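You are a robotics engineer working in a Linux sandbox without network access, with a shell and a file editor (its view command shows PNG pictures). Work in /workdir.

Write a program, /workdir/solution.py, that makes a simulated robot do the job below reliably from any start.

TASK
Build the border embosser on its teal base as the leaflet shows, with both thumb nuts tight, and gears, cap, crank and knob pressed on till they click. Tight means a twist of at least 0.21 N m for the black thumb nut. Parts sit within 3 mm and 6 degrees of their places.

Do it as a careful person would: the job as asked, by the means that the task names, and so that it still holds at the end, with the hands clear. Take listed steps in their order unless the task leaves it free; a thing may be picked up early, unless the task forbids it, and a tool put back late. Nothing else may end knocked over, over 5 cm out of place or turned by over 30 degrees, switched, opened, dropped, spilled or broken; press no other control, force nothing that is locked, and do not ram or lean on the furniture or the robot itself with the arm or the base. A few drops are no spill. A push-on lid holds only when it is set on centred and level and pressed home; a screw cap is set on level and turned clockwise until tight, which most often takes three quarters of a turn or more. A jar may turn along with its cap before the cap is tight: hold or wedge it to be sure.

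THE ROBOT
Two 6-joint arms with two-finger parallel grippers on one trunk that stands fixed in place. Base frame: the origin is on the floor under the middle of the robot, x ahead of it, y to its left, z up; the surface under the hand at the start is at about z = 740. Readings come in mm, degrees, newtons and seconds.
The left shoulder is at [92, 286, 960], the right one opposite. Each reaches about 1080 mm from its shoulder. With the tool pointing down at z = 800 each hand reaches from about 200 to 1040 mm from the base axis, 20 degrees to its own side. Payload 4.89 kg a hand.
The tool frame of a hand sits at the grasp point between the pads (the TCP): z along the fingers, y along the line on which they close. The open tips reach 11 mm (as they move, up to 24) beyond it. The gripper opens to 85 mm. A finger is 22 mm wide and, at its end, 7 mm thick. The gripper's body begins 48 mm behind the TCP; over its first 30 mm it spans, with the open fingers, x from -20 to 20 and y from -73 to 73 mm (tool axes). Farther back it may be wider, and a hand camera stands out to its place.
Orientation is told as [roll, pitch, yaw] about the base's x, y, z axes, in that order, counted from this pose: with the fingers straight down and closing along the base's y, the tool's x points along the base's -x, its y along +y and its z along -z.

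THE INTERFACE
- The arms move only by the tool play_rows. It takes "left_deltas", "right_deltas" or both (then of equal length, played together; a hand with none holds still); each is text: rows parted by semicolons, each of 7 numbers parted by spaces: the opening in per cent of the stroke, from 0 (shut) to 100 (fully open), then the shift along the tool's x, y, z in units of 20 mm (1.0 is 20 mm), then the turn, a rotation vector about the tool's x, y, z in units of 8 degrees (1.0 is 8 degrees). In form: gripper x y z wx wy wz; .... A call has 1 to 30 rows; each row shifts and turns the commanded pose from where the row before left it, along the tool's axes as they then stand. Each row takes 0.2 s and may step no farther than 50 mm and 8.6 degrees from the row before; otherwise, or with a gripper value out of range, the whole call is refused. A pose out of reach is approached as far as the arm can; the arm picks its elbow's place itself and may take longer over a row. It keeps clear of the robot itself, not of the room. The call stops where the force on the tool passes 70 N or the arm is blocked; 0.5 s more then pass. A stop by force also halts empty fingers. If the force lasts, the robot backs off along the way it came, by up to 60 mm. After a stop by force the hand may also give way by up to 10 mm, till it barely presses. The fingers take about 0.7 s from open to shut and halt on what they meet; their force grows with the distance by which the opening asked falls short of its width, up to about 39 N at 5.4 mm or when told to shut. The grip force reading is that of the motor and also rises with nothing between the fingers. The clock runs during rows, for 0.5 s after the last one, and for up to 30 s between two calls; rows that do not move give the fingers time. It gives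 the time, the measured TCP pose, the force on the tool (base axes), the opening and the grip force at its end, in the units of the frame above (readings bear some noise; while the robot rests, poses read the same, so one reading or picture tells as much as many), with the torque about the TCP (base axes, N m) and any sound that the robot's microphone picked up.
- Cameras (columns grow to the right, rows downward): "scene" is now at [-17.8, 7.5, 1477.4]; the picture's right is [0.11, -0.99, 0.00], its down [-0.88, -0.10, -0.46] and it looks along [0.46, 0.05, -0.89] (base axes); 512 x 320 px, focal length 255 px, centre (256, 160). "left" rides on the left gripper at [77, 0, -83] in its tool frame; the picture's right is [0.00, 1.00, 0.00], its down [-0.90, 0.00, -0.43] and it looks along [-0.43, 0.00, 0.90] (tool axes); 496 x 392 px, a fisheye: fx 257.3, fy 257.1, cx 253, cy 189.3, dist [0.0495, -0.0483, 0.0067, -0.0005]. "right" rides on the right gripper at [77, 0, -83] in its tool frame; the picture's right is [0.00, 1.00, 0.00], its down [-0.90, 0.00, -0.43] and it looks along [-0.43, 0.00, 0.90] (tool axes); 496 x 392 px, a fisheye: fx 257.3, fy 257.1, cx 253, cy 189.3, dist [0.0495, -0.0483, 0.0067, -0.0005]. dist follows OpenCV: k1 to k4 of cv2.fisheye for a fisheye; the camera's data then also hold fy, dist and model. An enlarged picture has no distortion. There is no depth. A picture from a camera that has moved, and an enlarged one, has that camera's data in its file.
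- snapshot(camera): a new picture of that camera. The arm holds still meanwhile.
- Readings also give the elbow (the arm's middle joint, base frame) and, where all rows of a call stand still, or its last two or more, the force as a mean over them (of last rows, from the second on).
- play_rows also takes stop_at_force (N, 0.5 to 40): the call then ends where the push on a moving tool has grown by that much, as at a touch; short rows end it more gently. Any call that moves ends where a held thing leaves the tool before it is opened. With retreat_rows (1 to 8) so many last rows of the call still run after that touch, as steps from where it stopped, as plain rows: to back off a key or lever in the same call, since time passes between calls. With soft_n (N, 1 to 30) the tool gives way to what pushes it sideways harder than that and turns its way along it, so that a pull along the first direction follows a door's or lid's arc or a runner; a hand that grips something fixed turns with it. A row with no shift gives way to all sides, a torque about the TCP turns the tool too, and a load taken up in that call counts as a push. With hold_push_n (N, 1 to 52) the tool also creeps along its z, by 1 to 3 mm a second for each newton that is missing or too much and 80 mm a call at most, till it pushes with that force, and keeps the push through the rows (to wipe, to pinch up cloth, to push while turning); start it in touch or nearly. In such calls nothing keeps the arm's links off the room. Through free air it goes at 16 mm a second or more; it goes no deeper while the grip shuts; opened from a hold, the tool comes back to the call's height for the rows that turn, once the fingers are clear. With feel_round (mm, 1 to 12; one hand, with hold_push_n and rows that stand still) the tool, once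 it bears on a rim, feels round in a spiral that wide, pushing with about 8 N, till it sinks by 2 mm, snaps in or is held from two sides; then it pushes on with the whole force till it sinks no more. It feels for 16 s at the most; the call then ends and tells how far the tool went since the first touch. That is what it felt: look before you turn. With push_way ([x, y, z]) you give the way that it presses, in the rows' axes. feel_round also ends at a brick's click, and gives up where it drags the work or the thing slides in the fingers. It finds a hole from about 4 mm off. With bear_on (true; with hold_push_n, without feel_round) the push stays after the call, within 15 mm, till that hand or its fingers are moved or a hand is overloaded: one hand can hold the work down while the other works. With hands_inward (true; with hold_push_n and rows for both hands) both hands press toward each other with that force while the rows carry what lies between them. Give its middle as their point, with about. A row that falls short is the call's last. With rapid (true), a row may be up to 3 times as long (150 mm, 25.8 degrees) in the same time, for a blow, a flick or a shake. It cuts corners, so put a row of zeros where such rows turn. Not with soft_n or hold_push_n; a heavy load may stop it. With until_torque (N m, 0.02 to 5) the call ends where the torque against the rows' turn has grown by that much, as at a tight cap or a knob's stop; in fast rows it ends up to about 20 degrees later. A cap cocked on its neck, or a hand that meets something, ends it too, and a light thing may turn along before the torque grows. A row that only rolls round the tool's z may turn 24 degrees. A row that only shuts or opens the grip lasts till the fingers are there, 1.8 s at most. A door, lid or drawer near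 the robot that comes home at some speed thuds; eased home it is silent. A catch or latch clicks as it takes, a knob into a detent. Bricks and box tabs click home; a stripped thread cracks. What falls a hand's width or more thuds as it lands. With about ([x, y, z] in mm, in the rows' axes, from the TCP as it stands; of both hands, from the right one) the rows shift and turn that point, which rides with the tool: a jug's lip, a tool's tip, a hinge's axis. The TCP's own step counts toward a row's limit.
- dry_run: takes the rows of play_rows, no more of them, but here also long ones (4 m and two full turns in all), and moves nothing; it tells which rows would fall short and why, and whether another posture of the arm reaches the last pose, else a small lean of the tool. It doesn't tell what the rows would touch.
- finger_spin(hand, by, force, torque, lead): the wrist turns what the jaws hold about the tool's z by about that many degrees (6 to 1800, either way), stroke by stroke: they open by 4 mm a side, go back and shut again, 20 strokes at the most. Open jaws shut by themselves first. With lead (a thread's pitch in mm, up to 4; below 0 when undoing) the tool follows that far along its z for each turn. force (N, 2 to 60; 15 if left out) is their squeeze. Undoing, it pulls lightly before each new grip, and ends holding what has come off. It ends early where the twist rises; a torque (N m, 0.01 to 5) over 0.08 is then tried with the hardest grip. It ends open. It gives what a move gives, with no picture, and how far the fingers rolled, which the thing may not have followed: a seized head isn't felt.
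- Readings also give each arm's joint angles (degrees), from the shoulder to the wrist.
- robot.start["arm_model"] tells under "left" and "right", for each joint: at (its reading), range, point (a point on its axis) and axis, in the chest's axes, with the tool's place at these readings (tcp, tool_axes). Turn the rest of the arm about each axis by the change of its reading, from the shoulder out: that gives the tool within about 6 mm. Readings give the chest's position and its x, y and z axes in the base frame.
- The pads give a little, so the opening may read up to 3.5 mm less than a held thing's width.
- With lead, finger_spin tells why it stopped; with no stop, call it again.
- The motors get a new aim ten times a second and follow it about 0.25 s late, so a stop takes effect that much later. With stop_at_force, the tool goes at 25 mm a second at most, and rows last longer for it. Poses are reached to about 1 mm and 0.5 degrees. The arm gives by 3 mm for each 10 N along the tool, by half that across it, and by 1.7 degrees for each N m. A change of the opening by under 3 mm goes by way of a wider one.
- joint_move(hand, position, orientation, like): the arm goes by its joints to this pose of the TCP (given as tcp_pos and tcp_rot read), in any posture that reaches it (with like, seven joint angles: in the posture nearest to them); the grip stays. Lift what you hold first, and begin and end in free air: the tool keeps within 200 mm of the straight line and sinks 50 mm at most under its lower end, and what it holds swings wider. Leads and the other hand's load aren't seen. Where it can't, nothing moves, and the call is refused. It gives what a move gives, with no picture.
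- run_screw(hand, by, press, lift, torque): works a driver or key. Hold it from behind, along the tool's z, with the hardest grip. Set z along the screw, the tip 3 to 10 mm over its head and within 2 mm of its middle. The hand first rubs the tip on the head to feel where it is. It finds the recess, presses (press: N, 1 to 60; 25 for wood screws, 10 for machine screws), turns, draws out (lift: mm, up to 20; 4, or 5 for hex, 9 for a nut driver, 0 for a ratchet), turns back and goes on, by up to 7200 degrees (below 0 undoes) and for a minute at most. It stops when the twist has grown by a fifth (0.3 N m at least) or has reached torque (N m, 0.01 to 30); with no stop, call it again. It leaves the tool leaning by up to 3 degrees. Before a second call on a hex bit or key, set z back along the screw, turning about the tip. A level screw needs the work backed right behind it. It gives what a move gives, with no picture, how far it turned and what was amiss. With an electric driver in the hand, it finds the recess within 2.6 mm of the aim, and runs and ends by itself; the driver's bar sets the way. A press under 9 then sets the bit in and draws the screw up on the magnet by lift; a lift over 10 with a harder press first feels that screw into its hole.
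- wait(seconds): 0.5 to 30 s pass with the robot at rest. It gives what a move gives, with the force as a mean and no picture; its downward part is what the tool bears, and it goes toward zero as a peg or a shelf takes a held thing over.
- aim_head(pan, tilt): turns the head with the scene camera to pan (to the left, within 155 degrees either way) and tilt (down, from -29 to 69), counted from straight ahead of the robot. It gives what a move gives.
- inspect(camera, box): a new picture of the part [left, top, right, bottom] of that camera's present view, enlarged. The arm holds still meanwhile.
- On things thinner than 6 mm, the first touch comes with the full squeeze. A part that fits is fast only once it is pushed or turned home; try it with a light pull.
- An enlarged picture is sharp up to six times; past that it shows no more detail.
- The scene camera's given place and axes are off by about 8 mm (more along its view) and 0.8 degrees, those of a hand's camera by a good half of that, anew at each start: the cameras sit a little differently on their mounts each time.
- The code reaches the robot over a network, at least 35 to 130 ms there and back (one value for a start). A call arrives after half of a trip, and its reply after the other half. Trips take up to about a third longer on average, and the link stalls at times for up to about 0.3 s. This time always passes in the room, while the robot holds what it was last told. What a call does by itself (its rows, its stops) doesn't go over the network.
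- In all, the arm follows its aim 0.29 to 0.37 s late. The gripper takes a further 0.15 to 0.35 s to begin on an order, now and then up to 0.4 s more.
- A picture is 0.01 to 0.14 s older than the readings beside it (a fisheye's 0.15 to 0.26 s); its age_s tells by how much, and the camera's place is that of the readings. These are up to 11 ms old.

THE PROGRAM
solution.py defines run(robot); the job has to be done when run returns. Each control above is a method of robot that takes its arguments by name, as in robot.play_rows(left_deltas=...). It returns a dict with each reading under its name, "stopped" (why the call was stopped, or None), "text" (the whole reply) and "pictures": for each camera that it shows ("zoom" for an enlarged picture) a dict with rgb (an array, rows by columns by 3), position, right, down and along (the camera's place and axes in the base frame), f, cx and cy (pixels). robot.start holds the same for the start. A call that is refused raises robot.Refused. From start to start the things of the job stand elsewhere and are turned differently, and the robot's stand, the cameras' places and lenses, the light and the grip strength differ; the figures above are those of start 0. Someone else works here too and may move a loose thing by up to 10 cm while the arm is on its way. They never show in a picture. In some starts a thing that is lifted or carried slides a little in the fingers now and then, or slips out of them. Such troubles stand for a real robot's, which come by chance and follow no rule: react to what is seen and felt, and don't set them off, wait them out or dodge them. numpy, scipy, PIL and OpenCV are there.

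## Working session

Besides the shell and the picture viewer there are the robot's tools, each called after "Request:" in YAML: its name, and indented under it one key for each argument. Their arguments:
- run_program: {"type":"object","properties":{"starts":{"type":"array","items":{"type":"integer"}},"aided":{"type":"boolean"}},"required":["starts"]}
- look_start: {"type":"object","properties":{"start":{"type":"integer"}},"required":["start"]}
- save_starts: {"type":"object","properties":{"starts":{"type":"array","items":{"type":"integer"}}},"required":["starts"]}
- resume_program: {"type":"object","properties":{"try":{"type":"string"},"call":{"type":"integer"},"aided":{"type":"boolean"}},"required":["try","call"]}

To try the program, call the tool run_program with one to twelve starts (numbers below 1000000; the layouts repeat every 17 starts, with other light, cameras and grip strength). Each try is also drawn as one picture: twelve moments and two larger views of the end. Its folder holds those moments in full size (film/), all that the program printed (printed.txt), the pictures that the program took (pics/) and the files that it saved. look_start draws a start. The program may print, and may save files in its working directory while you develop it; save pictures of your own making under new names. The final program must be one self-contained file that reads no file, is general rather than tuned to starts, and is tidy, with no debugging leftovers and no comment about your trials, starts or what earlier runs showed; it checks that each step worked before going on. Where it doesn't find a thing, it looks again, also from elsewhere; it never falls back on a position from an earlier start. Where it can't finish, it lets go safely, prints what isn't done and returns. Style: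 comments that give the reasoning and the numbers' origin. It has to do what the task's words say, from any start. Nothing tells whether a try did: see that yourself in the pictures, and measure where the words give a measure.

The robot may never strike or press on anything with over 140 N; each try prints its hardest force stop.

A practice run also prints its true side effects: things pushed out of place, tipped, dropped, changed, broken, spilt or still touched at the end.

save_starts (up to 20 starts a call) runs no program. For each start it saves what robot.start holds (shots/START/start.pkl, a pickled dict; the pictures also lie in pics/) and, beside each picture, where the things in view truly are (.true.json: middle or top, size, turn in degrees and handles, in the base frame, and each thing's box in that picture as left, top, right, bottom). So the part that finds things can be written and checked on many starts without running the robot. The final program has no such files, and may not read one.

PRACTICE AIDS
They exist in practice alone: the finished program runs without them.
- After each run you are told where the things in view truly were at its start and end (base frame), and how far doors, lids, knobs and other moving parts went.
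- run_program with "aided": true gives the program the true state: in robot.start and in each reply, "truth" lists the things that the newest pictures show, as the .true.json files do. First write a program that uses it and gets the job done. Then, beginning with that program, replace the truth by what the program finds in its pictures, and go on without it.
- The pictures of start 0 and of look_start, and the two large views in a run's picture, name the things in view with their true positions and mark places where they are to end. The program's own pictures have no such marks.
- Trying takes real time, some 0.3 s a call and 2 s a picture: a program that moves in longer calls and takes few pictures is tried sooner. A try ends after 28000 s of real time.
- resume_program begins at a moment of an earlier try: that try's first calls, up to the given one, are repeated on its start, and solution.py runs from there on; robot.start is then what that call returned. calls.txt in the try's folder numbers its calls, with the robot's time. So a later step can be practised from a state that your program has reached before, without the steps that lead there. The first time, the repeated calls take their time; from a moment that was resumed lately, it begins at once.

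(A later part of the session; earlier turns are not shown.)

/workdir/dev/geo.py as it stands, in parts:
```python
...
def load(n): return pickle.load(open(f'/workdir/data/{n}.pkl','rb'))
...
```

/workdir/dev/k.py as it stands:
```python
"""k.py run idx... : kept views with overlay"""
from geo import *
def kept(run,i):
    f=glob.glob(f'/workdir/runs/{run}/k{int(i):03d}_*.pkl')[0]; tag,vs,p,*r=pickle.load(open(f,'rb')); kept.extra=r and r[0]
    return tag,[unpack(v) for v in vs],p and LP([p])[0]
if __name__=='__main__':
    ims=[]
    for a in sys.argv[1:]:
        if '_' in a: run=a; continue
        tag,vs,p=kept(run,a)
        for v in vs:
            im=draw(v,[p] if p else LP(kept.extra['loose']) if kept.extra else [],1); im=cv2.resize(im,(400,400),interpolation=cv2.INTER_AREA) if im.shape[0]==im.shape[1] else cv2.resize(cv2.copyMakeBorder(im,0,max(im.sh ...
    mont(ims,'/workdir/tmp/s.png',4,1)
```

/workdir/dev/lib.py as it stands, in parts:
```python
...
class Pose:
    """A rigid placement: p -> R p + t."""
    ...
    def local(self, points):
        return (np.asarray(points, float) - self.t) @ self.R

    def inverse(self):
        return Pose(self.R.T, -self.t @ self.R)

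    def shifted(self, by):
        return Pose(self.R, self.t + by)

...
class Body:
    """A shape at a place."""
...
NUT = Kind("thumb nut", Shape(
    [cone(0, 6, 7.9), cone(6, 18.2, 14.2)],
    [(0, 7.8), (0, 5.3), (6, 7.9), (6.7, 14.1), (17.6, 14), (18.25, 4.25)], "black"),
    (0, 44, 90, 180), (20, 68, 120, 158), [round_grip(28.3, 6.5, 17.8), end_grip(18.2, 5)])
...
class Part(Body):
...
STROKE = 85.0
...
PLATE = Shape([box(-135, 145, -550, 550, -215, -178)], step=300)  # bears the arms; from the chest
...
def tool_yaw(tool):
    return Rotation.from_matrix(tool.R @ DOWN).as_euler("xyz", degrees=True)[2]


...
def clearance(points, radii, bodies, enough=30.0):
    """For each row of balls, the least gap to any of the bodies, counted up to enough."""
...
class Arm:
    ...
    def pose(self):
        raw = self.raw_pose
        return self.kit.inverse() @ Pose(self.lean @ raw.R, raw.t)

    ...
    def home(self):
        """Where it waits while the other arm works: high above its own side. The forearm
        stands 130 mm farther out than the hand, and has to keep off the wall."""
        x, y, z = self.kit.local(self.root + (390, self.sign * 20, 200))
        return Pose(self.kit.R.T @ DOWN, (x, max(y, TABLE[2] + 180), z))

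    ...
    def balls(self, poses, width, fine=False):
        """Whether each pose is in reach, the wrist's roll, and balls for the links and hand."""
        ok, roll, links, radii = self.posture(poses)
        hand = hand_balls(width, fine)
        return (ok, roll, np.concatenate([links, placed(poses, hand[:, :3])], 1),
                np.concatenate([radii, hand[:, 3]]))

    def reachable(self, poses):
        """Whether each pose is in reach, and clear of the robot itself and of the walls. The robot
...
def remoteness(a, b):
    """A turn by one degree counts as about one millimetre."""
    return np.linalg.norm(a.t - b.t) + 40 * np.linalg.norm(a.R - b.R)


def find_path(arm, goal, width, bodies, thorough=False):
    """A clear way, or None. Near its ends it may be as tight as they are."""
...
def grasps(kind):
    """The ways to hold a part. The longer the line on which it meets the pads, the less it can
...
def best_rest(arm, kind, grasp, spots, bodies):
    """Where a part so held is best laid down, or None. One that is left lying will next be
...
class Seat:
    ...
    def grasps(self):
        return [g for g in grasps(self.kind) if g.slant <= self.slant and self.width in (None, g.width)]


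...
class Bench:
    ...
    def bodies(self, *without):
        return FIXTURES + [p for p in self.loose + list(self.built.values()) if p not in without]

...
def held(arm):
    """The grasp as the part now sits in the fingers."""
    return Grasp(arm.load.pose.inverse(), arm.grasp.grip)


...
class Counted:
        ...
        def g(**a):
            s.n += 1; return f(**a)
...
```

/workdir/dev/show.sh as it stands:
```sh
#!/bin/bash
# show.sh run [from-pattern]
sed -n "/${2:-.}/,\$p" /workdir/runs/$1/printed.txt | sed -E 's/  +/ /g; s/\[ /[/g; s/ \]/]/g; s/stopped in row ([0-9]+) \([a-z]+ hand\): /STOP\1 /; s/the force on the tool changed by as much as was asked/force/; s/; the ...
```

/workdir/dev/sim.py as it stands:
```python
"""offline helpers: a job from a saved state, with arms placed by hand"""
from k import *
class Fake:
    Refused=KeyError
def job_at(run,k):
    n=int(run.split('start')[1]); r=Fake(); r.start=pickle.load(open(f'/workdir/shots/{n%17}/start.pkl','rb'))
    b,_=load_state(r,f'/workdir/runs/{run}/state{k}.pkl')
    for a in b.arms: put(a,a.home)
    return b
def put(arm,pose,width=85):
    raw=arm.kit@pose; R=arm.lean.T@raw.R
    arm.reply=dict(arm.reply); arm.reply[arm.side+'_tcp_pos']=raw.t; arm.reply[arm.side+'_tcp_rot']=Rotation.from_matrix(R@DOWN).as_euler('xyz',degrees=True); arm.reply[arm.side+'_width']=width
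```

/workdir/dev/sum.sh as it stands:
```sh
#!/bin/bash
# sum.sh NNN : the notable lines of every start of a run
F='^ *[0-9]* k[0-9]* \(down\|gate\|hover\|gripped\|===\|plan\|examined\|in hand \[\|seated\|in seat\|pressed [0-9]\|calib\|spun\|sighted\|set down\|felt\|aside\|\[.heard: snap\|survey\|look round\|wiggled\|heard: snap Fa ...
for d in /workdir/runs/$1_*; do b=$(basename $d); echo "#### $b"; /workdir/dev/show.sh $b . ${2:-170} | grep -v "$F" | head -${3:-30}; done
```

Request:
run_program:
  starts: [102,103,104,105,106,107,108,109]

```text
start 102: the program ran to its end; ended at 845 s after 417 calls; force stops 1, the hardest at 74 N; side effects: mill nut0 is still touched; picture: runs/023_start102/film.png
truly, at the start (base frame, mm): bronze bush middle [507.0, 404.0, 748.0], turned 169.0 degrees; bronze bush middle [251.0, -59.0, 758.0], turned -64.0 degrees; bronze bush middle [211.0, 59.0, 747.0], turned -14.0 degrees; bronze bush middle [197.0, -159.0, 747.0], turned -167.0 degrees; brass pattern roller middle [366.0, 415.0, 795.0], turned -118.0 degrees; black pressure roller middle [531.0, 166.0, 755.0], turned 4.0 degrees; white strip guide middle [436.0, 450.0, 764.0], turned -95.0 degrees; spacer tube middle [516.0, 295.0, 766.0], turned -156.0 degrees; white strip guide middle [397.0, -75.0, 775.0], turned 91.0 degrees; spacer tube middle [251.0, 47.0, 777.0], turned -71.0 degrees; teal bridge plate middle [297.0, 80.0, 764.0], turned -90.0 degrees; black thumb nut middle [206.0, 345.0, 749.0], turned -80.0 degrees; black thumb nut middle [514.0, -99.0, 754.0], turned 76.0 degrees; orange gear middle [428.0, -225.0, 759.0], turned -94.0 degrees; yellow gear middle [258.0, 232.0, 759.0], turned 15.0 degrees; black spindle cap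 middle [208.0, 182.0, 746.0], turned 63.0 degrees
truly, at the end (base frame, mm): bronze bush middle [427.0, 96.0, 765.0], turned 99.0 degrees; brass pattern roller middle [428.0, 96.0, 814.0], turned -178.0 degrees; black pressure roller middle [427.0, 64.0, 810.0], turned 102.0 degrees; white strip guide middle [394.0, 80.0, 782.0], turned -90.0 degrees; spacer tube middle [427.0, 150.0, 793.0], turned 159.0 degrees; white strip guide middle [460.0, 80.0, 782.0], turned 90.0 degrees; spacer tube middle [427.0, 9.0, 793.0], turned -102.0 degrees; teal bridge plate middle [427.0, 80.0, 824.0], turned -90.0 degrees; black thumb nut middle [205.0, 343.0, 777.0], turned -79.0 degrees; black thumb nut middle [514.0, -99.0, 754.0], turned 76.0 degrees; orange gear middle [428.0, -225.0, 759.0], turned -94.0 degrees; yellow gear middle [258.0, 232.0, 759.0], turned 15.0 degrees; black spindle cap middle [208.0, 182.0, 746.0], turned 63.0 degrees; red crank knob middle [323.0, 244.0, 768.0], turned -17.0 degrees; border embosser board middle [372.0, 80.0, 753.0], turned -90.0 degrees; border embosser base middle [421.0, 80.0, 797.0], turned -90.0 degrees

start 103: the program ran to its end; ended at 1434 s after 547 calls; force stops 0; side effects: none; picture: runs/023_start103/film.png
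truly, at the start (base frame, mm): bronze bush middle [321.0, 59.0, 747.0], turned 120.0 degrees; bronze bush middle [605.0, -373.0, 747.0], turned -179.0 degrees; bronze bush middle [491.0, 96.0, 758.0], turned -90.0 degrees; bronze bush middle [509.0, -347.0, 748.0], turned -96.0 degrees; brass pattern roller middle [321.0, 278.0, 795.0], turned -16.0 degrees; black pressure roller middle [417.0, -333.0, 802.0], turned -12.0 degrees; white strip guide middle [613.0, 329.0, 764.0], turned -61.0 degrees; spacer tube middle [296.0, 214.0, 766.0], turned 25.0 degrees; white strip guide middle [511.0, -304.0, 775.0], turned -174.0 degrees; spacer tube middle [621.0, 24.0, 766.0], turned -80.0 degrees; teal bridge plate middle [397.0, -20.0, 764.0], turned -90.0 degrees; black thumb nut middle [378.0, 319.0, 749.0], turned -169.0 degrees; black thumb nut middle [343.0, -317.0, 760.0], turned -58.0 degrees; orange gear middle [304.0, 8.0, 748.0], turned 11.0 degrees; yellow gear middle [506.0, 234.0, 759.0], turned 174.0 degrees; black spindle cap middle [505.0, 357.0, 746.0], turned 70.0 degrees
truly, at the end (base frame, mm): bronze bush middle [527.0, -36.0, 765.0], turned 25.0 degrees; bronze bush middle [527.0, -4.0, 765.0], turned -134.0 degrees; bronze bush middle [527.0, -3.0, 827.0], turned -41.0 degrees; brass pattern roller middle [527.0, -3.0, 814.0], turned -46.0 degrees; black pressure roller middle [527.0, -36.0, 810.0], turned 90.0 degrees; white strip guide middle [560.0, -20.0, 782.0], turned -90.0 degrees; spacer tube middle [527.0, -90.0, 793.0], turned 10.0 degrees; white strip guide middle [494.0, -20.0, 782.0], turned -90.0 degrees; spacer tube middle [527.0, 50.0, 793.0], turned -112.0 degrees; teal bridge plate middle [527.0, -20.0, 824.0], turned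 -90.0 degrees; black thumb nut middle [527.0, -90.0, 838.0], turned 23.0 degrees; black thumb nut middle [527.0, 50.0, 838.0], turned -82.0 degrees; orange gear middle [527.0, -4.0, 844.0], turned 3.0 degrees; yellow gear middle [527.0, -36.0, 844.0], turned 80.0 degrees; black spindle cap middle [527.0, -36.0, 858.0], turned 32.0 degrees; silver crank middle [527.0, -28.0, 872.0], turned -89.0 degrees

start 104: the program ran to its end; ended at 1476 s after 585 calls; force stops 0; side effects: none; picture: runs/023_start104/film.png
truly, at the start (base frame, mm): bronze bush middle [628.0, 303.0, 747.0], turned -36.0 degrees; bronze bush middle [406.0, -359.0, 747.0], turned -178.0 degrees; bronze bush middle [397.0, 118.0, 758.0], turned -177.0 degrees; bronze bush middle [616.0, -174.0, 747.0], turned -24.0 degrees; brass pattern roller middle [469.0, 330.0, 795.0], turned -137.0 degrees; black pressure roller middle [326.0, 20.0, 791.0], turned -21.0 degrees; white strip guide middle [306.0, 130.0, 764.0], turned 121.0 degrees; spacer tube middle [393.0, 171.0, 777.0], turned -168.0 degrees; white strip guide middle [585.0, -262.0, 775.0], turned -56.0 degrees; spacer tube middle [564.0, -372.0, 749.0], turned 174.0 degrees; teal bridge plate middle [397.0, -20.0, 764.0], turned -90.0 degrees; black thumb nut middle [380.0, 223.0, 760.0], turned -38.0 degrees; black thumb nut middle [659.0, -299.0, 749.0], turned 29.0 degrees; orange gear middle [317.0, -56.0, 748.0], turned -20.0 degrees; yellow gear middle [508.0, 176.0, 759.0], turned 104.0 degrees; black spindle cap middle [306.0, 233.0, 746.0], turned -47.0 degrees
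truly, at the end (base frame, mm): bronze bush middle [527.0, -4.0, 765.0], turned -82.0 degrees; bronze bush middle [527.0, -36.0, 765.0], turned -15.0 degrees; bronze bush middle [527.0, -4.0, 827.0], turned 138.0 degrees; bronze bush middle [527.0, -36.0, 827.0], turned 36.0 degrees; brass pattern roller middle [527.0, -4.0, 814.0], turned 176.0 degrees; black pressure roller middle [527.0, -36.0, 810.0], turned -69.0 degrees; white strip guide middle [560.0, -20.0, 782.0], turned 90.0 degrees; spacer tube middle [527.0, 50.0, 793.0], turned 162.0 degrees; white strip guide middle [494.0, -20.0, 782.0], turned -90.0 degrees; spacer tube middle [527.0, -90.0, 793.0], turned 48.0 degrees; teal bridge plate middle [527.0, -20.0, 824.0], turned -90.0 degrees; black thumb nut middle [527.0, 50.0, 838.0], turned -47.0 degrees; black thumb nut middle [526.0, -90.0, 838.0], turned -3.0 degrees; orange gear middle [527.0, -4.0, 844.0], turned 10.0 degrees; yellow gear middle [527.0, -36.0, 844.0], turned 27.0 degrees; black spindle cap middle [527.0, -36.0, 858.0], turned -63.0 degrees

start 105: the program ran to its end; ended at 1531 s after 626 calls; force stops 0; side effects: none; picture: runs/023_start105/film.png
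truly, at the start (base frame, mm): bronze bush middle [549.0, 341.0, 758.0], turned 81.0 degrees; bronze bush middle [467.0, -278.0, 747.0], turned -93.0 degrees; bronze bush middle [282.0, 280.0, 750.0], turned 116.0 degrees; bronze bush middle [350.0, -215.0, 758.0], turned -73.0 degrees; brass pattern roller middle [561.0, 278.0, 795.0], turned 41.0 degrees; black pressure roller middle [451.0, -134.0, 802.0], turned -116.0 degrees; white strip guide middle [340.0, 446.0, 764.0], turned -156.0 degrees; spacer tube middle [386.0, 398.0, 777.0], turned -156.0 degrees; white strip guide middle [261.0, 20.0, 764.0], turned 30.0 degrees; spacer tube middle [460.0, -39.0, 777.0], turned 177.0 degrees; teal bridge plate middle [347.0, 80.0, 764.0], turned -90.0 degrees; black thumb nut middle [342.0, -107.0, 760.0], turned -148.0 degrees; black thumb nut middle [562.0, 45.0, 751.0], turned -102.0 degrees; orange gear middle [261.0, -51.0, 748.0], turned 7.0 degrees; yellow gear middle [271.0, 370.0, 748.0], turned -38.0 degrees; black spindle cap middle [250.0, 210.0, 746.0], turned 43.0 degrees
truly, at the end (base frame, mm): bronze bush middle [477.0, 64.0, 765.0], turned 29.0 degrees; bronze bush middle [477.0, 64.0, 827.0], turned -57.0 degrees; brass pattern roller middle [477.0, 96.0, 814.0], turned 12.0 degrees; black pressure roller middle [477.0, 64.0, 810.0], turned -39.0 degrees; white strip guide middle [444.0, 80.0, 782.0], turned 90.0 degrees; spacer tube middle [477.0, 150.0, 793.0], turned 130.0 degrees; white strip guide middle [510.0, 80.0, 782.0], turned 90.0 degrees; spacer tube middle [477.0, 11.0, 793.0], turned -169.0 degrees; teal bridge plate middle [477.0, 80.0, 824.0], turned -90.0 degrees; black thumb nut middle [477.0, 150.0, 838.0], turned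 148.0 degrees; black thumb nut middle [477.0, 10.0, 838.0], turned -159.0 degrees; orange gear middle [477.0, 96.0, 844.0], turned 26.0 degrees; yellow gear middle [477.0, 64.0, 844.0], turned -104.0 degrees; black spindle cap middle [477.0, 64.0, 858.0], turned 15.0 degrees; silver crank middle [477.0, 72.0, 872.0], turned -91.0 degrees; red crank knob middle [476.0, 45.0, 894.0], turned 158.0 degrees

start 106: the program ran to its end; ended at 1369 s after 539 calls; force stops 0; side effects: none; picture: runs/023_start106/film.png
truly, at the start (base frame, mm): bronze bush middle [643.0, 314.0, 747.0], turned 129.0 degrees; bronze bush middle [811.0, -371.0, 747.0], turned -18.0 degrees; bronze bush middle [594.0, 338.0, 747.0], turned 61.0 degrees; bronze bush middle [657.0, -243.0, 758.0], turned 38.0 degrees; brass pattern roller middle [509.0, 241.0, 795.0], turned 113.0 degrees; black pressure roller middle [592.0, -240.0, 802.0], turned -30.0 degrees; white strip guide middle [836.0, 219.0, 764.0], turned 61.0 degrees; spacer tube middle [719.0, 316.0, 766.0], turned 151.0 degrees; white strip guide middle [716.0, -242.0, 775.0], turned 88.0 degrees; spacer tube middle [529.0, -141.0, 766.0], turned 0.0 degrees; teal bridge plate middle [597.0, -20.0, 764.0], turned -90.0 degrees; black thumb nut middle [507.0, -31.0, 749.0], turned 8.0 degrees; black thumb nut middle [797.0, -194.0, 760.0], turned -88.0 degrees; orange gear middle [836.0, -286.0, 748.0], turned 28.0 degrees; yellow gear middle [515.0, 310.0, 748.0], turned -147.0 degrees; black spindle cap middle [853.0, 259.0, 746.0], turned -29.0 degrees
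truly, at the end (base frame, mm): bronze bush middle [727.0, -35.0, 827.0], turned -25.0 degrees; bronze bush middle [728.0, -4.0, 765.0], turned 55.0 degrees; bronze bush middle [727.0, -35.0, 765.0], turned -31.0 degrees; bronze bush middle [727.0, -4.0, 827.0], turned 66.0 degrees; brass pattern roller middle [728.0, -3.0, 814.0], turned 84.0 degrees; black pressure roller middle [727.0, -35.0, 810.0], turned 47.0 degrees; white strip guide middle [760.0, -20.0, 782.0], turned 89.0 degrees; spacer tube middle [727.0, -89.0, 793.0], turned 103.0 degrees; white strip guide middle [694.0, -20.0, 782.0], turned 90.0 degrees; spacer tube middle [727.0, 51.0, 793.0], turned 45.0 degrees; teal bridge plate middle [727.0, -19.0, 824.0], turned -90.0 degrees; black thumb nut middle [727.0, 50.0, 838.0], turned -31.0 degrees; black thumb nut middle [727.0, -90.0, 838.0], turned -142.0 degrees; orange gear middle [728.0, -3.0, 844.0], turned 77.0 degrees; yellow gear middle [727.0, -35.0, 844.0], turned 132.0 degrees; black spindle cap middle [727.0, -35.0, 858.0], turned -118.0 degrees

start 107: the program ran to its end; ended at 1671 s after 685 calls; force stops 0; side effects: none; picture: runs/023_start107/film.png
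truly, at the start (base frame, mm): bronze bush middle [193.0, -52.0, 747.0], turned 119.0 degrees; bronze bush middle [513.0, -62.0, 747.0], turned 131.0 degrees; bronze bush middle [193.0, 141.0, 747.0], turned -175.0 degrees; bronze bush middle [440.0, -181.0, 758.0], turned 12.0 degrees; brass pattern roller middle [379.0, 326.0, 795.0], turned -84.0 degrees; black pressure roller middle [407.0, -299.0, 766.0], turned -22.0 degrees; white strip guide middle [430.0, 237.0, 775.0], turned -112.0 degrees; spacer tube middle [474.0, 335.0, 749.0], turned 7.0 degrees; white strip guide middle [513.0, -182.0, 764.0], turned 85.0 degrees; spacer tube middle [248.0, 53.0, 777.0], turned 12.0 degrees; teal bridge plate middle [297.0, -20.0, 764.0], turned -90.0 degrees; black thumb nut middle [482.0, 153.0, 760.0], turned 170.0 degrees; black thumb nut middle [210.0, -282.0, 749.0], turned -127.0 degrees; orange gear middle [388.0, -194.0, 759.0], turned -151.0 degrees; yellow gear middle [396.0, 119.0, 759.0], turned -159.0 degrees; black spindle cap middle [483.0, 220.0, 757.0], turned -105.0 degrees
truly, at the end (base frame, mm): bronze bush middle [427.0, -35.0, 827.0], turned -170.0 degrees; bronze bush middle [427.0, -3.0, 765.0], turned -17.0 degrees; brass pattern roller middle [427.0, -3.0, 814.0], turned -127.0 degrees; black pressure roller middle [427.0, -35.0, 810.0], turned 169.0 degrees; white strip guide middle [394.0, -19.0, 782.0], turned -90.0 degrees; spacer tube middle [427.0, -89.0, 793.0], turned -17.0 degrees; white strip guide middle [460.0, -19.0, 782.0], turned 90.0 degrees; spacer tube middle [427.0, 50.0, 793.0], turned -5.0 degrees; teal bridge plate middle [426.0, -19.0, 824.0], turned -90.0 degrees; black thumb nut middle [427.0, 51.0, 838.0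], turned 145.0 degrees; black thumb nut middle [427.0, -89.0, 838.0], turned 152.0 degrees; orange gear middle [427.0, -3.0, 844.0], turned -124.0 degrees; yellow gear middle [427.0, -35.0, 844.0], turned 157.0 degrees; black spindle cap middle [427.0, -35.0, 858.0], turned -75.0 degrees; silver crank middle [427.0, -27.0, 872.0], turned -89.0 degrees; red crank knob middle [427.0, -54.0, 894.0], turned 113.0 degrees

start 108: the program ran to its end; ended at 1465 s after 578 calls; force stops 0; side effects: none; picture: runs/023_start108/film.png
truly, at the start (base frame, mm): bronze bush middle [285.0, 23.0, 748.0], turned -162.0 degrees; bronze bush middle [305.0, -255.0, 758.0], turned 57.0 degrees; bronze bush middle [367.0, 131.0, 758.0], turned 46.0 degrees; bronze bush middle [470.0, -187.0, 758.0], turned 18.0 degrees; brass pattern roller middle [558.0, -61.0, 795.0], turned 82.0 degrees; black pressure roller middle [523.0, -453.0, 755.0], turned -178.0 degrees; white strip guide middle [404.0, 217.0, 775.0], turned 6.0 degrees; spacer tube middle [562.0, 42.0, 766.0], turned -12.0 degrees; white strip guide middle [530.0, -194.0, 775.0], turned 39.0 degrees; spacer tube middle [247.0, -343.0, 766.0], turned -86.0 degrees; teal bridge plate middle [347.0, -70.0, 764.0], turned -90.0 degrees; black thumb nut middle [464.0, -262.0, 760.0], turned 103.0 degrees; black thumb nut middle [577.0, -316.0, 749.0], turned -143.0 degrees; orange gear middle [380.0, -396.0, 756.0], turned 20.0 degrees; yellow gear middle [479.0, 116.0, 759.0], turned 131.0 degrees; black spindle cap middle [293.0, 183.0, 757.0], turned 178.0 degrees
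truly, at the end (base frame, mm): bronze bush middle [478.0, -86.0, 827.0], turned 161.0 degrees; bronze bush middle [477.0, -54.0, 765.0], turned 103.0 degrees; bronze bush middle [477.0, -86.0, 765.0], turned -16.0 degrees; bronze bush middle [477.0, -54.0, 827.0], turned -42.0 degrees; brass pattern roller middle [477.0, -54.0, 814.0], turned 94.0 degrees; black pressure roller middle [478.0, -86.0, 810.0], turned -50.0 degrees; white strip guide middle [444.0, -70.0, 782.0], turned -90.0 degrees; spacer tube middle [477.0, 0.0, 793.0], turned 1.0 degrees; white strip guide middle [509.0, -70.0, 782.0], turned 90.0 degrees; spacer tube middle [476.0, -140.0, 793.0], turned -72.0 degrees; teal bridge plate middle [477.0, -70.0, 824.0], turned -90.0 degrees; black thumb nut middle [476.0, -140.0, 838.0], turned 60.0 degrees; black thumb nut middle [477.0, 0.0, 838.0], turned -164.0 degrees; orange gear middle [477.0, -54.0, 844.0], turned 157.0 degrees; yellow gear middle [478.0, -86.0, 844.0], turned 37.0 degrees; black spindle cap middle [478.0, -86.0, 858.0], turned 146.0 degrees

start 109: the program ran to its end; ended at 2027 s after 796 calls; force stops 0; side effects: none; picture: runs/023_start109/film.png
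truly, at the start (base frame, mm): bronze bush middle [251.0, 36.0, 747.0], turned 105.0 degrees; bronze bush middle [273.0, 118.0, 747.0], turned -24.0 degrees; bronze bush middle [561.0, 296.0, 748.0], turned -26.0 degrees; bronze bush middle [406.0, -324.0, 747.0], turned -175.0 degrees; brass pattern roller middle [496.0, 154.0, 806.0], turned 143.0 degrees; black pressure roller middle [251.0, -193.0, 791.0], turned 113.0 degrees; white strip guide middle [413.0, 380.0, 764.0], turned 123.0 degrees; spacer tube middle [379.0, 324.0, 777.0], turned 76.0 degrees; white strip guide middle [253.0, 2.0, 746.0], turned -102.0 degrees; spacer tube middle [550.0, -134.0, 777.0], turned -36.0 degrees; teal bridge plate middle [347.0, 30.0, 764.0], turned -90.0 degrees; black thumb nut middle [274.0, 219.0, 754.0], turned 88.0 degrees; black thumb nut middle [562.0, 79.0, 751.0], turned -56.0 degrees; orange gear middle [253.0, -99.0, 748.0], turned -145.0 degrees; yellow gear middle [335.0, 387.0, 748.0], turned -85.0 degrees; black spindle cap middle [455.0, 265.0, 757.0], turned 172.0 degrees
truly, at the end (base frame, mm): bronze bush middle [477.0, 46.0, 827.0], turned 79.0 degrees; bronze bush middle [477.0, 14.0, 765.0], turned -115.0 degrees; bronze bush middle [477.0, 14.0, 827.0], turned -29.0 degrees; bronze bush middle [477.0, 47.0, 765.0], turned -135.0 degrees; brass pattern roller middle [477.0, 47.0, 814.0], turned 129.0 degrees; black pressure roller middle [477.0, 14.0, 810.0], turned 110.0 degrees; white strip guide middle [510.0, 30.0, 782.0], turned 90.0 degrees; spacer tube middle [477.0, 100.0, 793.0], turned 18.0 degrees; white strip guide middle [444.0, 30.0, 782.0], turned 90.0 degrees; spacer tube middle [477.0, -40.0, 793.0], turned -36.0 degrees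; teal bridge plate middle [477.0, 30.0, 824.0], turned -90.0 degrees; black thumb nut middle [477.0, -40.0, 838.0], turned -101.0 degrees; black thumb nut middle [477.0, 100.0, 838.0], turned -98.0 degrees; orange gear middle [477.0, 47.0, 844.0], turned -131.0 degrees; yellow gear middle [477.0, 14.0, 844.0], turned 164.0 degrees; black spindle cap middle [477.0, 14.0, 858.0], turned 89.0 degrees
```

```bash
cd /workdir; dev/sum.sh 023 170 24
```

```text
#### 023_start102
left thumb nut: the right hand did not get there: it fell short
left thumb nut: the right hand did not get there: it fell short
left thumb nut: the right hand did not get there: it fell short
left thumb nut: the right hand did not get there: it fell short
left thumb nut: the right hand did not get there: it fell short
left thumb nut: the right hand did not get there: it fell short
left thumb nut: the right hand did not get there: STOP6 the force on the tool passed its limit at 74 N (the readings are from after the stop) (rebased)
Stopped: the left thumb nut could not be put in.
Stopped: the right hand did not get there: it fell short.
Not done: left thumb nut, right thumb nut, orange gear, yellow gear, cap, crank, knob.
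#### 023_start103
 2399 k103 crank off [0.94 1.31 1.01]
 2413 k103 FINAL thumb nut [0.1 0.1 -0.5] 0.81 | thumb nut [0.1 0.2 -0.4] 0.85 | orange gear [-0.1 0.8 -0.4] 0.80 | yellow gear [0.2 0.1 -0.8] 0.70 | cap [0.8 -0.2 -0.9] 
The embosser is built.
#### 023_start104
right spacer: the right hand did not get there: STOP1 the held thing left the tool (rebased)
 1080 k49 fallen []
 2396 k113 crank off [-0.03 1.18 0.84]
 2413 k113 FINAL thumb nut [0.1 0.1 0.3] 0.83 | thumb nut [-1. 0.3 -0.1] 0.87 | orange gear [-0.7 0.7 0.2] 0.82 | yellow gear [0. 0.3 -0.3] 0.75 | cap [0.4 0. -0.8] 0.89 
The embosser is built.
#### 023_start105
right bush in the bridge: the bush has left the grip
 1331 k68 fallen []
 2497 k119 crank off [-0.95 -0.42 0.25]
 2513 k119 FINAL thumb nut [-0.1 -0.7 0.1] 0.81 | thumb nut [-0.2 -0. -0.6] 0.83 | orange gear [-0.2 0.2 -0.6] 0.77 | yellow gear [-0.1 0.3 -0.6] 0.71 | cap [0.3 -0. -0.9
The embosser is built.
#### 023_start106
 2303 k103 crank off [0.13 -0.25 0.69]
 2318 k103 FINAL thumb nut [-0.1 -0.6 0.8] 0.83 | thumb nut [0.3 0. 0.1] 0.83 | orange gear [0.7 0.5 0.5] 0.82 | yellow gear [-0.4 0.4 0.5] 0.72 | cap [-0.9 0.3 -0.4] 0.8
The embosser is built.
#### 023_start107
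 907 k34 in hand SLID [-1.63 -0.55 1.21] 1.3 0.86 0.99 7.8
 2567 k118 in hand SLID [-4.03 1.64 6.95] 8.86 0.83 0.98 66.7
 2671 k129 crank off [0.57 -0.72 0.06]
 2683 k129 FINAL thumb nut [-0.1 -0.2 0.1] 0.78 | thumb nut [0.2 0.1 0.4] 0.80 | orange gear [-0.1 0.7 0.3] 0.74 | yellow gear [-0.5 0.1 -0.6] 0.73 | cap [0.1 -0.1 -0.2] 
The embosser is built.
#### 023_start108
 978 k37 in hand SLID [-0.35 0.38 2.81] 1.11 0.87 0.99 7.6
 2544 k111 crank off [0.69 -0.51 0.27]
 2554 k111 FINAL thumb nut [-0.1 -0.7 -0.8] 0.82 | thumb nut [-0.9 -0.3 -0.8] 0.84 | orange gear [-0.1 0. -1.] 0.78 | yellow gear [0.3 -0.2 -0.9] 0.66 | cap [0.4 -0.4 -1.
The embosser is built.
#### 023_start109
near guide: the fingers missed the guide
 837 k23 fallen []
near guide: the fingers missed the guide
 949 k27 fallen []
near guide: the fingers missed the guide
 1035 k31 fallen []
black roller: the right hand did not get there: STOP7 the held thing left the tool (rebased)
 1298 k52 fallen []
right spacer: the right hand did not get there: STOP9 the held thing left the tool (rebased)
 1484 k69 fallen []
bridge: the fingers missed the bridge
 1660 k83 fallen []
yellow gear: the right hand did not get there: STOP6 the held thing left the tool (rebased)
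 2735 k135 fallen []
 2945 k153 crank off [0.6 -1.32 -0.27]
 2959 k153 FINAL thumb nut [-0.4 -0.6 1.4] 0.80 | thumb nut [-0.4 0. 0.] 0.83 | orange gear [-0.3 0.6 0.1] 0.81 | yellow gear [-0.3 -0.6 -0.1] 0.68 | cap [0.1 -0.7 -0.4] 
The embosser is built.
```

```bash
cd /workdir; dev/show.sh 023_start102 "step 11" 200 | head -30; tail -22 runs/023_start102/calls.txt | cut -c1-260
```

```text
 1435 k75 === step 11 left thumb nut after call 387
 1449 k76 examined thumb nut [-220.77 265.15 9.05] 0 [('thumb nut', array([-0.22, 0.1 , -0.06]), 0, 0.92, 0.99)]
 1450 k76 plan right False 28.3 15 6.83 5 2.47
 1457 k76 hover [-0.11 -0.2 0.] 0.91
 1463 k77 gripped 28.3 28.0 37.4 [-0.19 0.7 -0.41] [-0.2 -0.6 -0.7]
 1468 k77 in hand [-0.19 0.09 0.1] -0.32 0.87 0.98 28.0
 1468 k78 aside [49.94 -380. 2.] 0.0
left thumb nut: the right hand did not get there: it fell short
 1471 k78 aside [-50.05 -140.03 13.] 0.0
left thumb nut: the right hand did not get there: it fell short
 1473 k78 aside [-50.03 -140.05 13.] 0.0
left thumb nut: the right hand did not get there: it fell short
 1475 k78 aside [49.95 -379.97 2.] 0.0
left thumb nut: the right hand did not get there: it fell short
 1478 k78 aside [-50.06 -140. 13.] 0.0
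left thumb nut: the right hand did not get there: it fell short
 1479 k78 aside [49.95 -380.03 2.] 0.0
left thumb nut: the right hand did not get there: it fell short
 1482 k78 aside [-50. -140.06 13.] 0.0
left thumb nut: the right hand did not get there: STOP6 the force on the tool passed its limit at 74 N (the readings are from after the stop) (rebased)
Stopped: the left thumb nut could not be put in.
 1486 k78 aside [49.97 -379.95 2.] 0.0
Stopped: the right hand did not get there: it fell short.
Not done: left thumb nut, right thumb nut, orange gear, yellow gear, cap, crank, knob.
396 815.0 s play_rows
397 816.9 s play_rows
398 818.0 s play_rows
399 819.6 s play_rows
400 820.5 s play_rows
401 822.5 s play_rows
402 822.5 s inspect
403 825.5 s play_rows
404 826.8 s play_rows
405 828.0 s play_rows
406 829.3 s play_rows
407 830.7 s play_rows
408 831.9 s play_rows
409 833.3 s play_rows
410 834.5 s play_rows
411 836.0 s play_rows
412 837.3 s play_rows
413 838.6 s play_rows
414 840.3 s play_rows
415 841.9 s play_rows
416 843.3 s play_rows
417 844.7 s play_rows
```

View /workdir/runs/023_start102/film.png

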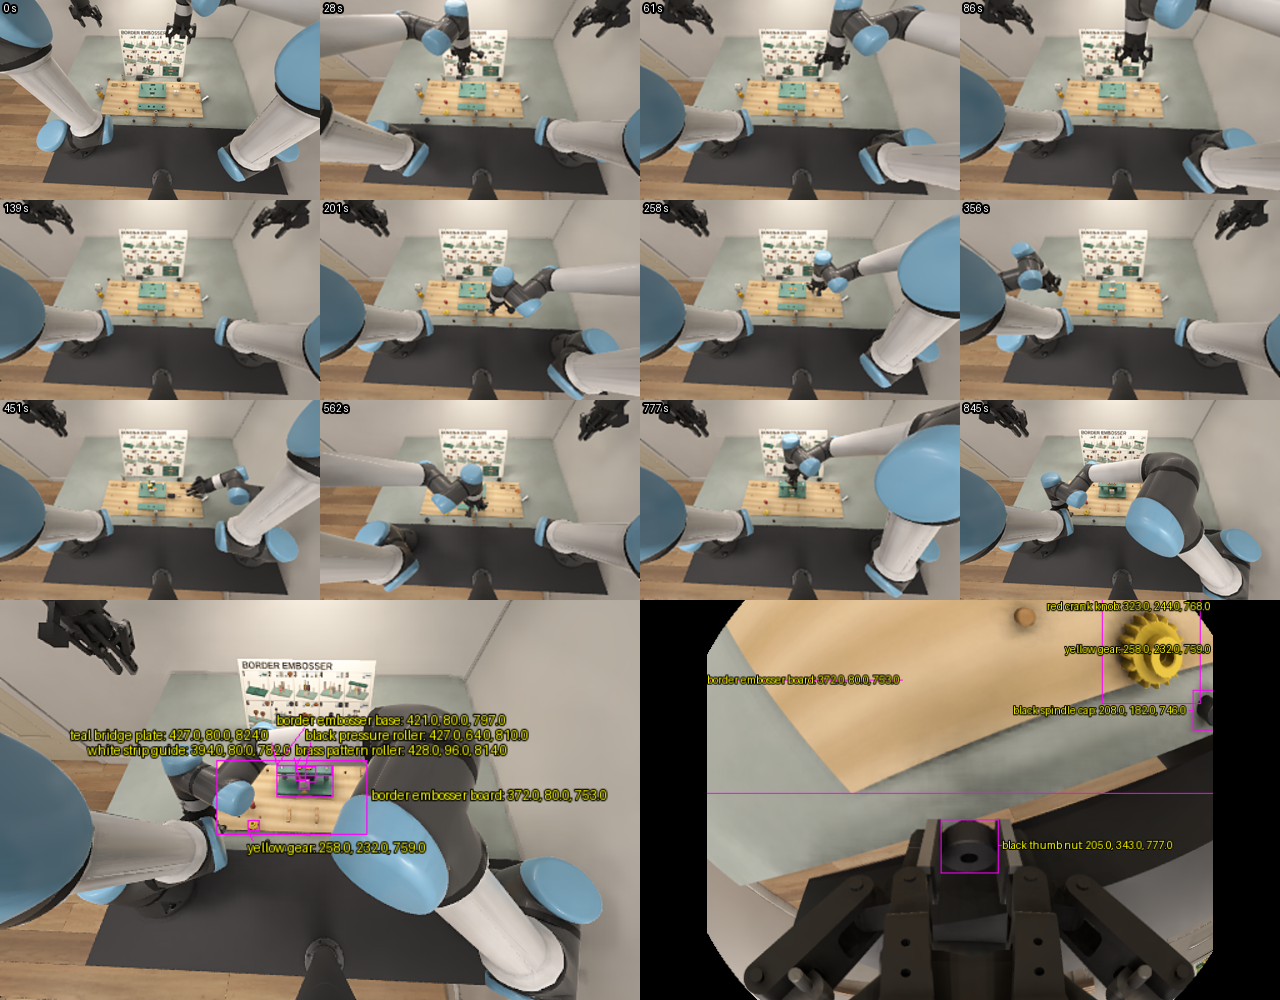

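```bash
cd /workdir/dev; export OMP_NUM_THREADS=1; ls ../runs/023_start102 | grep -v "^k[0-9]" | tr '\n' ' '; ls ../runs/023_start102/pics | tail -3; cat > t53.py <<'EOF'
from sim import *
b=job_at('023_start102',11); L,R=b.arms
tag,vs,p=kept('023_start102',78); v=vs[0]; tool=v.blockers[0].pose
put(R,tool,28); R.load=Part(NUT,tool.inverse()@p.pose); R.grasp=min([g for g in grasps(NUT) if g.width==28.3],key=lambda g:remoteness(g.tool,R.load.pose.inverse()))
b.loose=[q for q in b.loose if np.linalg.norm(q.centre-(-220,265,9))>10]
print(tool.t,tool_yaw(tool),tool.tilt,'home L',L.home.t,L.kit(L.home.t))
def gaps(pose):
    ok,roll,pts,rad=R.balls([pose],STROKE); _,_,o,orad=L.balls([L.home],STROKE)
    d=np.linalg.norm(pts[0][:,None]-o[0],axis=2)-rad[:,None]-orad; i,j=np.unravel_index(d.argmin(),d.shape)
    pillar=R.kit.local(R.chest+[(-70,0,z) for z in range(-180,600,60)]); e=np.linalg.norm(pts[0][:,None]-pillar,axis=2)-rad[:,None]-75
    plate=Body(PLATE,R.kit.inverse()@Pose(t=R.chest))
    return f'roll {roll[0]:.0f} other {d.min():.0f} ({i},{j}) pillar {e.min():.0f} plate {clearance(pts[:,10:],rad[10:],[plate],99)[0]:.0f} {R.reachable([pose])[0][0]}'
print(gaps(tool))
for spot in ([50,-380,2],[-50,-140,13]):
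    sp=np.array(spot,float)-2*Z; end=best_rest(R,NUT,held(R),[sp],b.bodies()); goal=(end@held(R).tool).shifted(30*Z)
    path=find_path(R,goal,28,b.bodies(),True); print(spot,len(path))
    for q in path[:7]: print('  ',q.t,round(tool_yaw(q)),round(180-q.tilt),gaps(q))
EOF
python t53.py
```

```text
calls.txt film film.png pics printed.txt solution.py state0.pkl state1.pkl state10.pkl state11.pkl state2.pkl state3.pkl state4.pkl state5.pkl state6.pkl state7.pkl state8.pkl state9.pkl 443_zoom.png
451_zoom.json
451_zoom.png
[-216.37  261.89   54.86] 154.58308285672564 164.79973216312732 home L [ 23.3  359.58 419.29] [ 450.   439.9 1159.9]
roll 90 other 24 (29,3) pillar 23 plate 31 True
[50, -380, 2] 30
   [-209.4   245.13   65.11] 147 14 roll 84 other 19 (29,3) pillar 26 plate 36 True
   [-202.43  228.37   75.35] 140 14 roll 77 other 18 (29,3) pillar 32 plate 43 True
   [-195.46  211.62   85.6 ] 132 13 roll 70 other 20 (29,3) pillar 39 plate 52 True
   [-188.49  194.86   95.84] 125 12 roll 64 other 26 (29,3) pillar 45 plate 61 True
   [-181.52  178.1   106.09] 118 12 roll 57 other 31 (41,3) pillar 51 plate 72 True
   [-174.55  161.35  116.33] 110 11 roll 50 other 37 (41,3) pillar 58 plate 83 True
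   [-167.58  144.59  126.57] 103 10 roll 44 other 44 (41,3) pillar 66 plate 94 True
[-50, -140, 13] 27
   [-209.4   245.13   65.11] 147 14 roll 84 other 19 (29,3) pillar 26 plate 36 True
   [-202.43  228.37   75.35] 140 14 roll 77 other 18 (29,3) pillar 32 plate 43 True
   [-195.46  211.62   85.6 ] 132 13 roll 70 other 20 (29,3) pillar 39 plate 52 True
   [-188.49  194.86   95.84] 125 12 roll 64 other 26 (29,3) pillar 45 plate 61 True
   [-181.52  178.1   106.09] 118 12 roll 57 other 31 (41,3) pillar 51 plate 72 True
   [-174.55  161.35  116.33] 110 11 roll 50 other 37 (41,3) pillar 58 plate 83 True
   [-167.58  144.59  126.57] 103 10 roll 44 other 44 (41,3) pillar 66 plate 94 True
```

```bash
cd /workdir; grep -l dry_run dev/*.py runs/*/solution.py 2>/dev/null | tr '\n' ' '; for f in $(grep -l dry_run runs/*/solution.py | head -4); do d=$(dirname $f); grep -i -m6 -E "fall short|would|reach" $d/printed.txt | cut -c1-420; done
```

```text
dev/r3.py runs/016_start4/solution.py runs/017_start4/solution.py 0.27169203758239746 {'stopped': None, 'left hand would fall short': "row 4 (row 4: the arm would meet the robot's body; short by 26.0 mm and 0.0 degrees; no clear posture reaches the last pose from here)"} left hand would fall short: row 4 (row 4: the arm would meet the robot's body; short by 26.0 mm and 0.0 degrees; no clear posture reaches the last pose from here)
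every row is in reach
('left', 141, 750, 0, (0, 0, 0), 35) left hand would fall short: row 3 (row 3: the arm would meet the robot's body; short by 81.0 mm and 0.0 degrees; no clear posture reaches the last pose from here)
('left', 141, 750, 0, (0, 0, 0), 100) left hand would fall short: row 3 (row 3: the arm would meet the robot's body; short by 81.0 mm and 0.0 degrees; no clear posture reaches the last pose from here)
('left', 141, 750, 0, (0, 25, 0), 35) left hand would fall short: row 3 (row 3: the arm would meet the robot's body; short by 78.0 mm and 0.0 degrees; no clear posture reaches the last pose from here)
('left', 141, 750, 0, (0, -20, 0), 35) left hand would fall short: row 3 (row 3: the arm would meet the robot's body; short by 173.0 mm and 0.0 degrees; no clear posture reaches the last pose from here)
('left', 141, 750, 0, (30, 0, 0), 35) left hand would fall short: row 3 (row 3: the arm would meet the robot's body; short by 84.0 mm and 0.0 degrees; no clear posture reaches the last pose from here)
('left', 141, 750, 0, (-30, 0, 0), 35) left hand would fall short: row 3 (row 3: the arm would meet the robot's body; short by 196.0 mm and 0.0 degrees; no clear posture reaches the last pose from here)
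```

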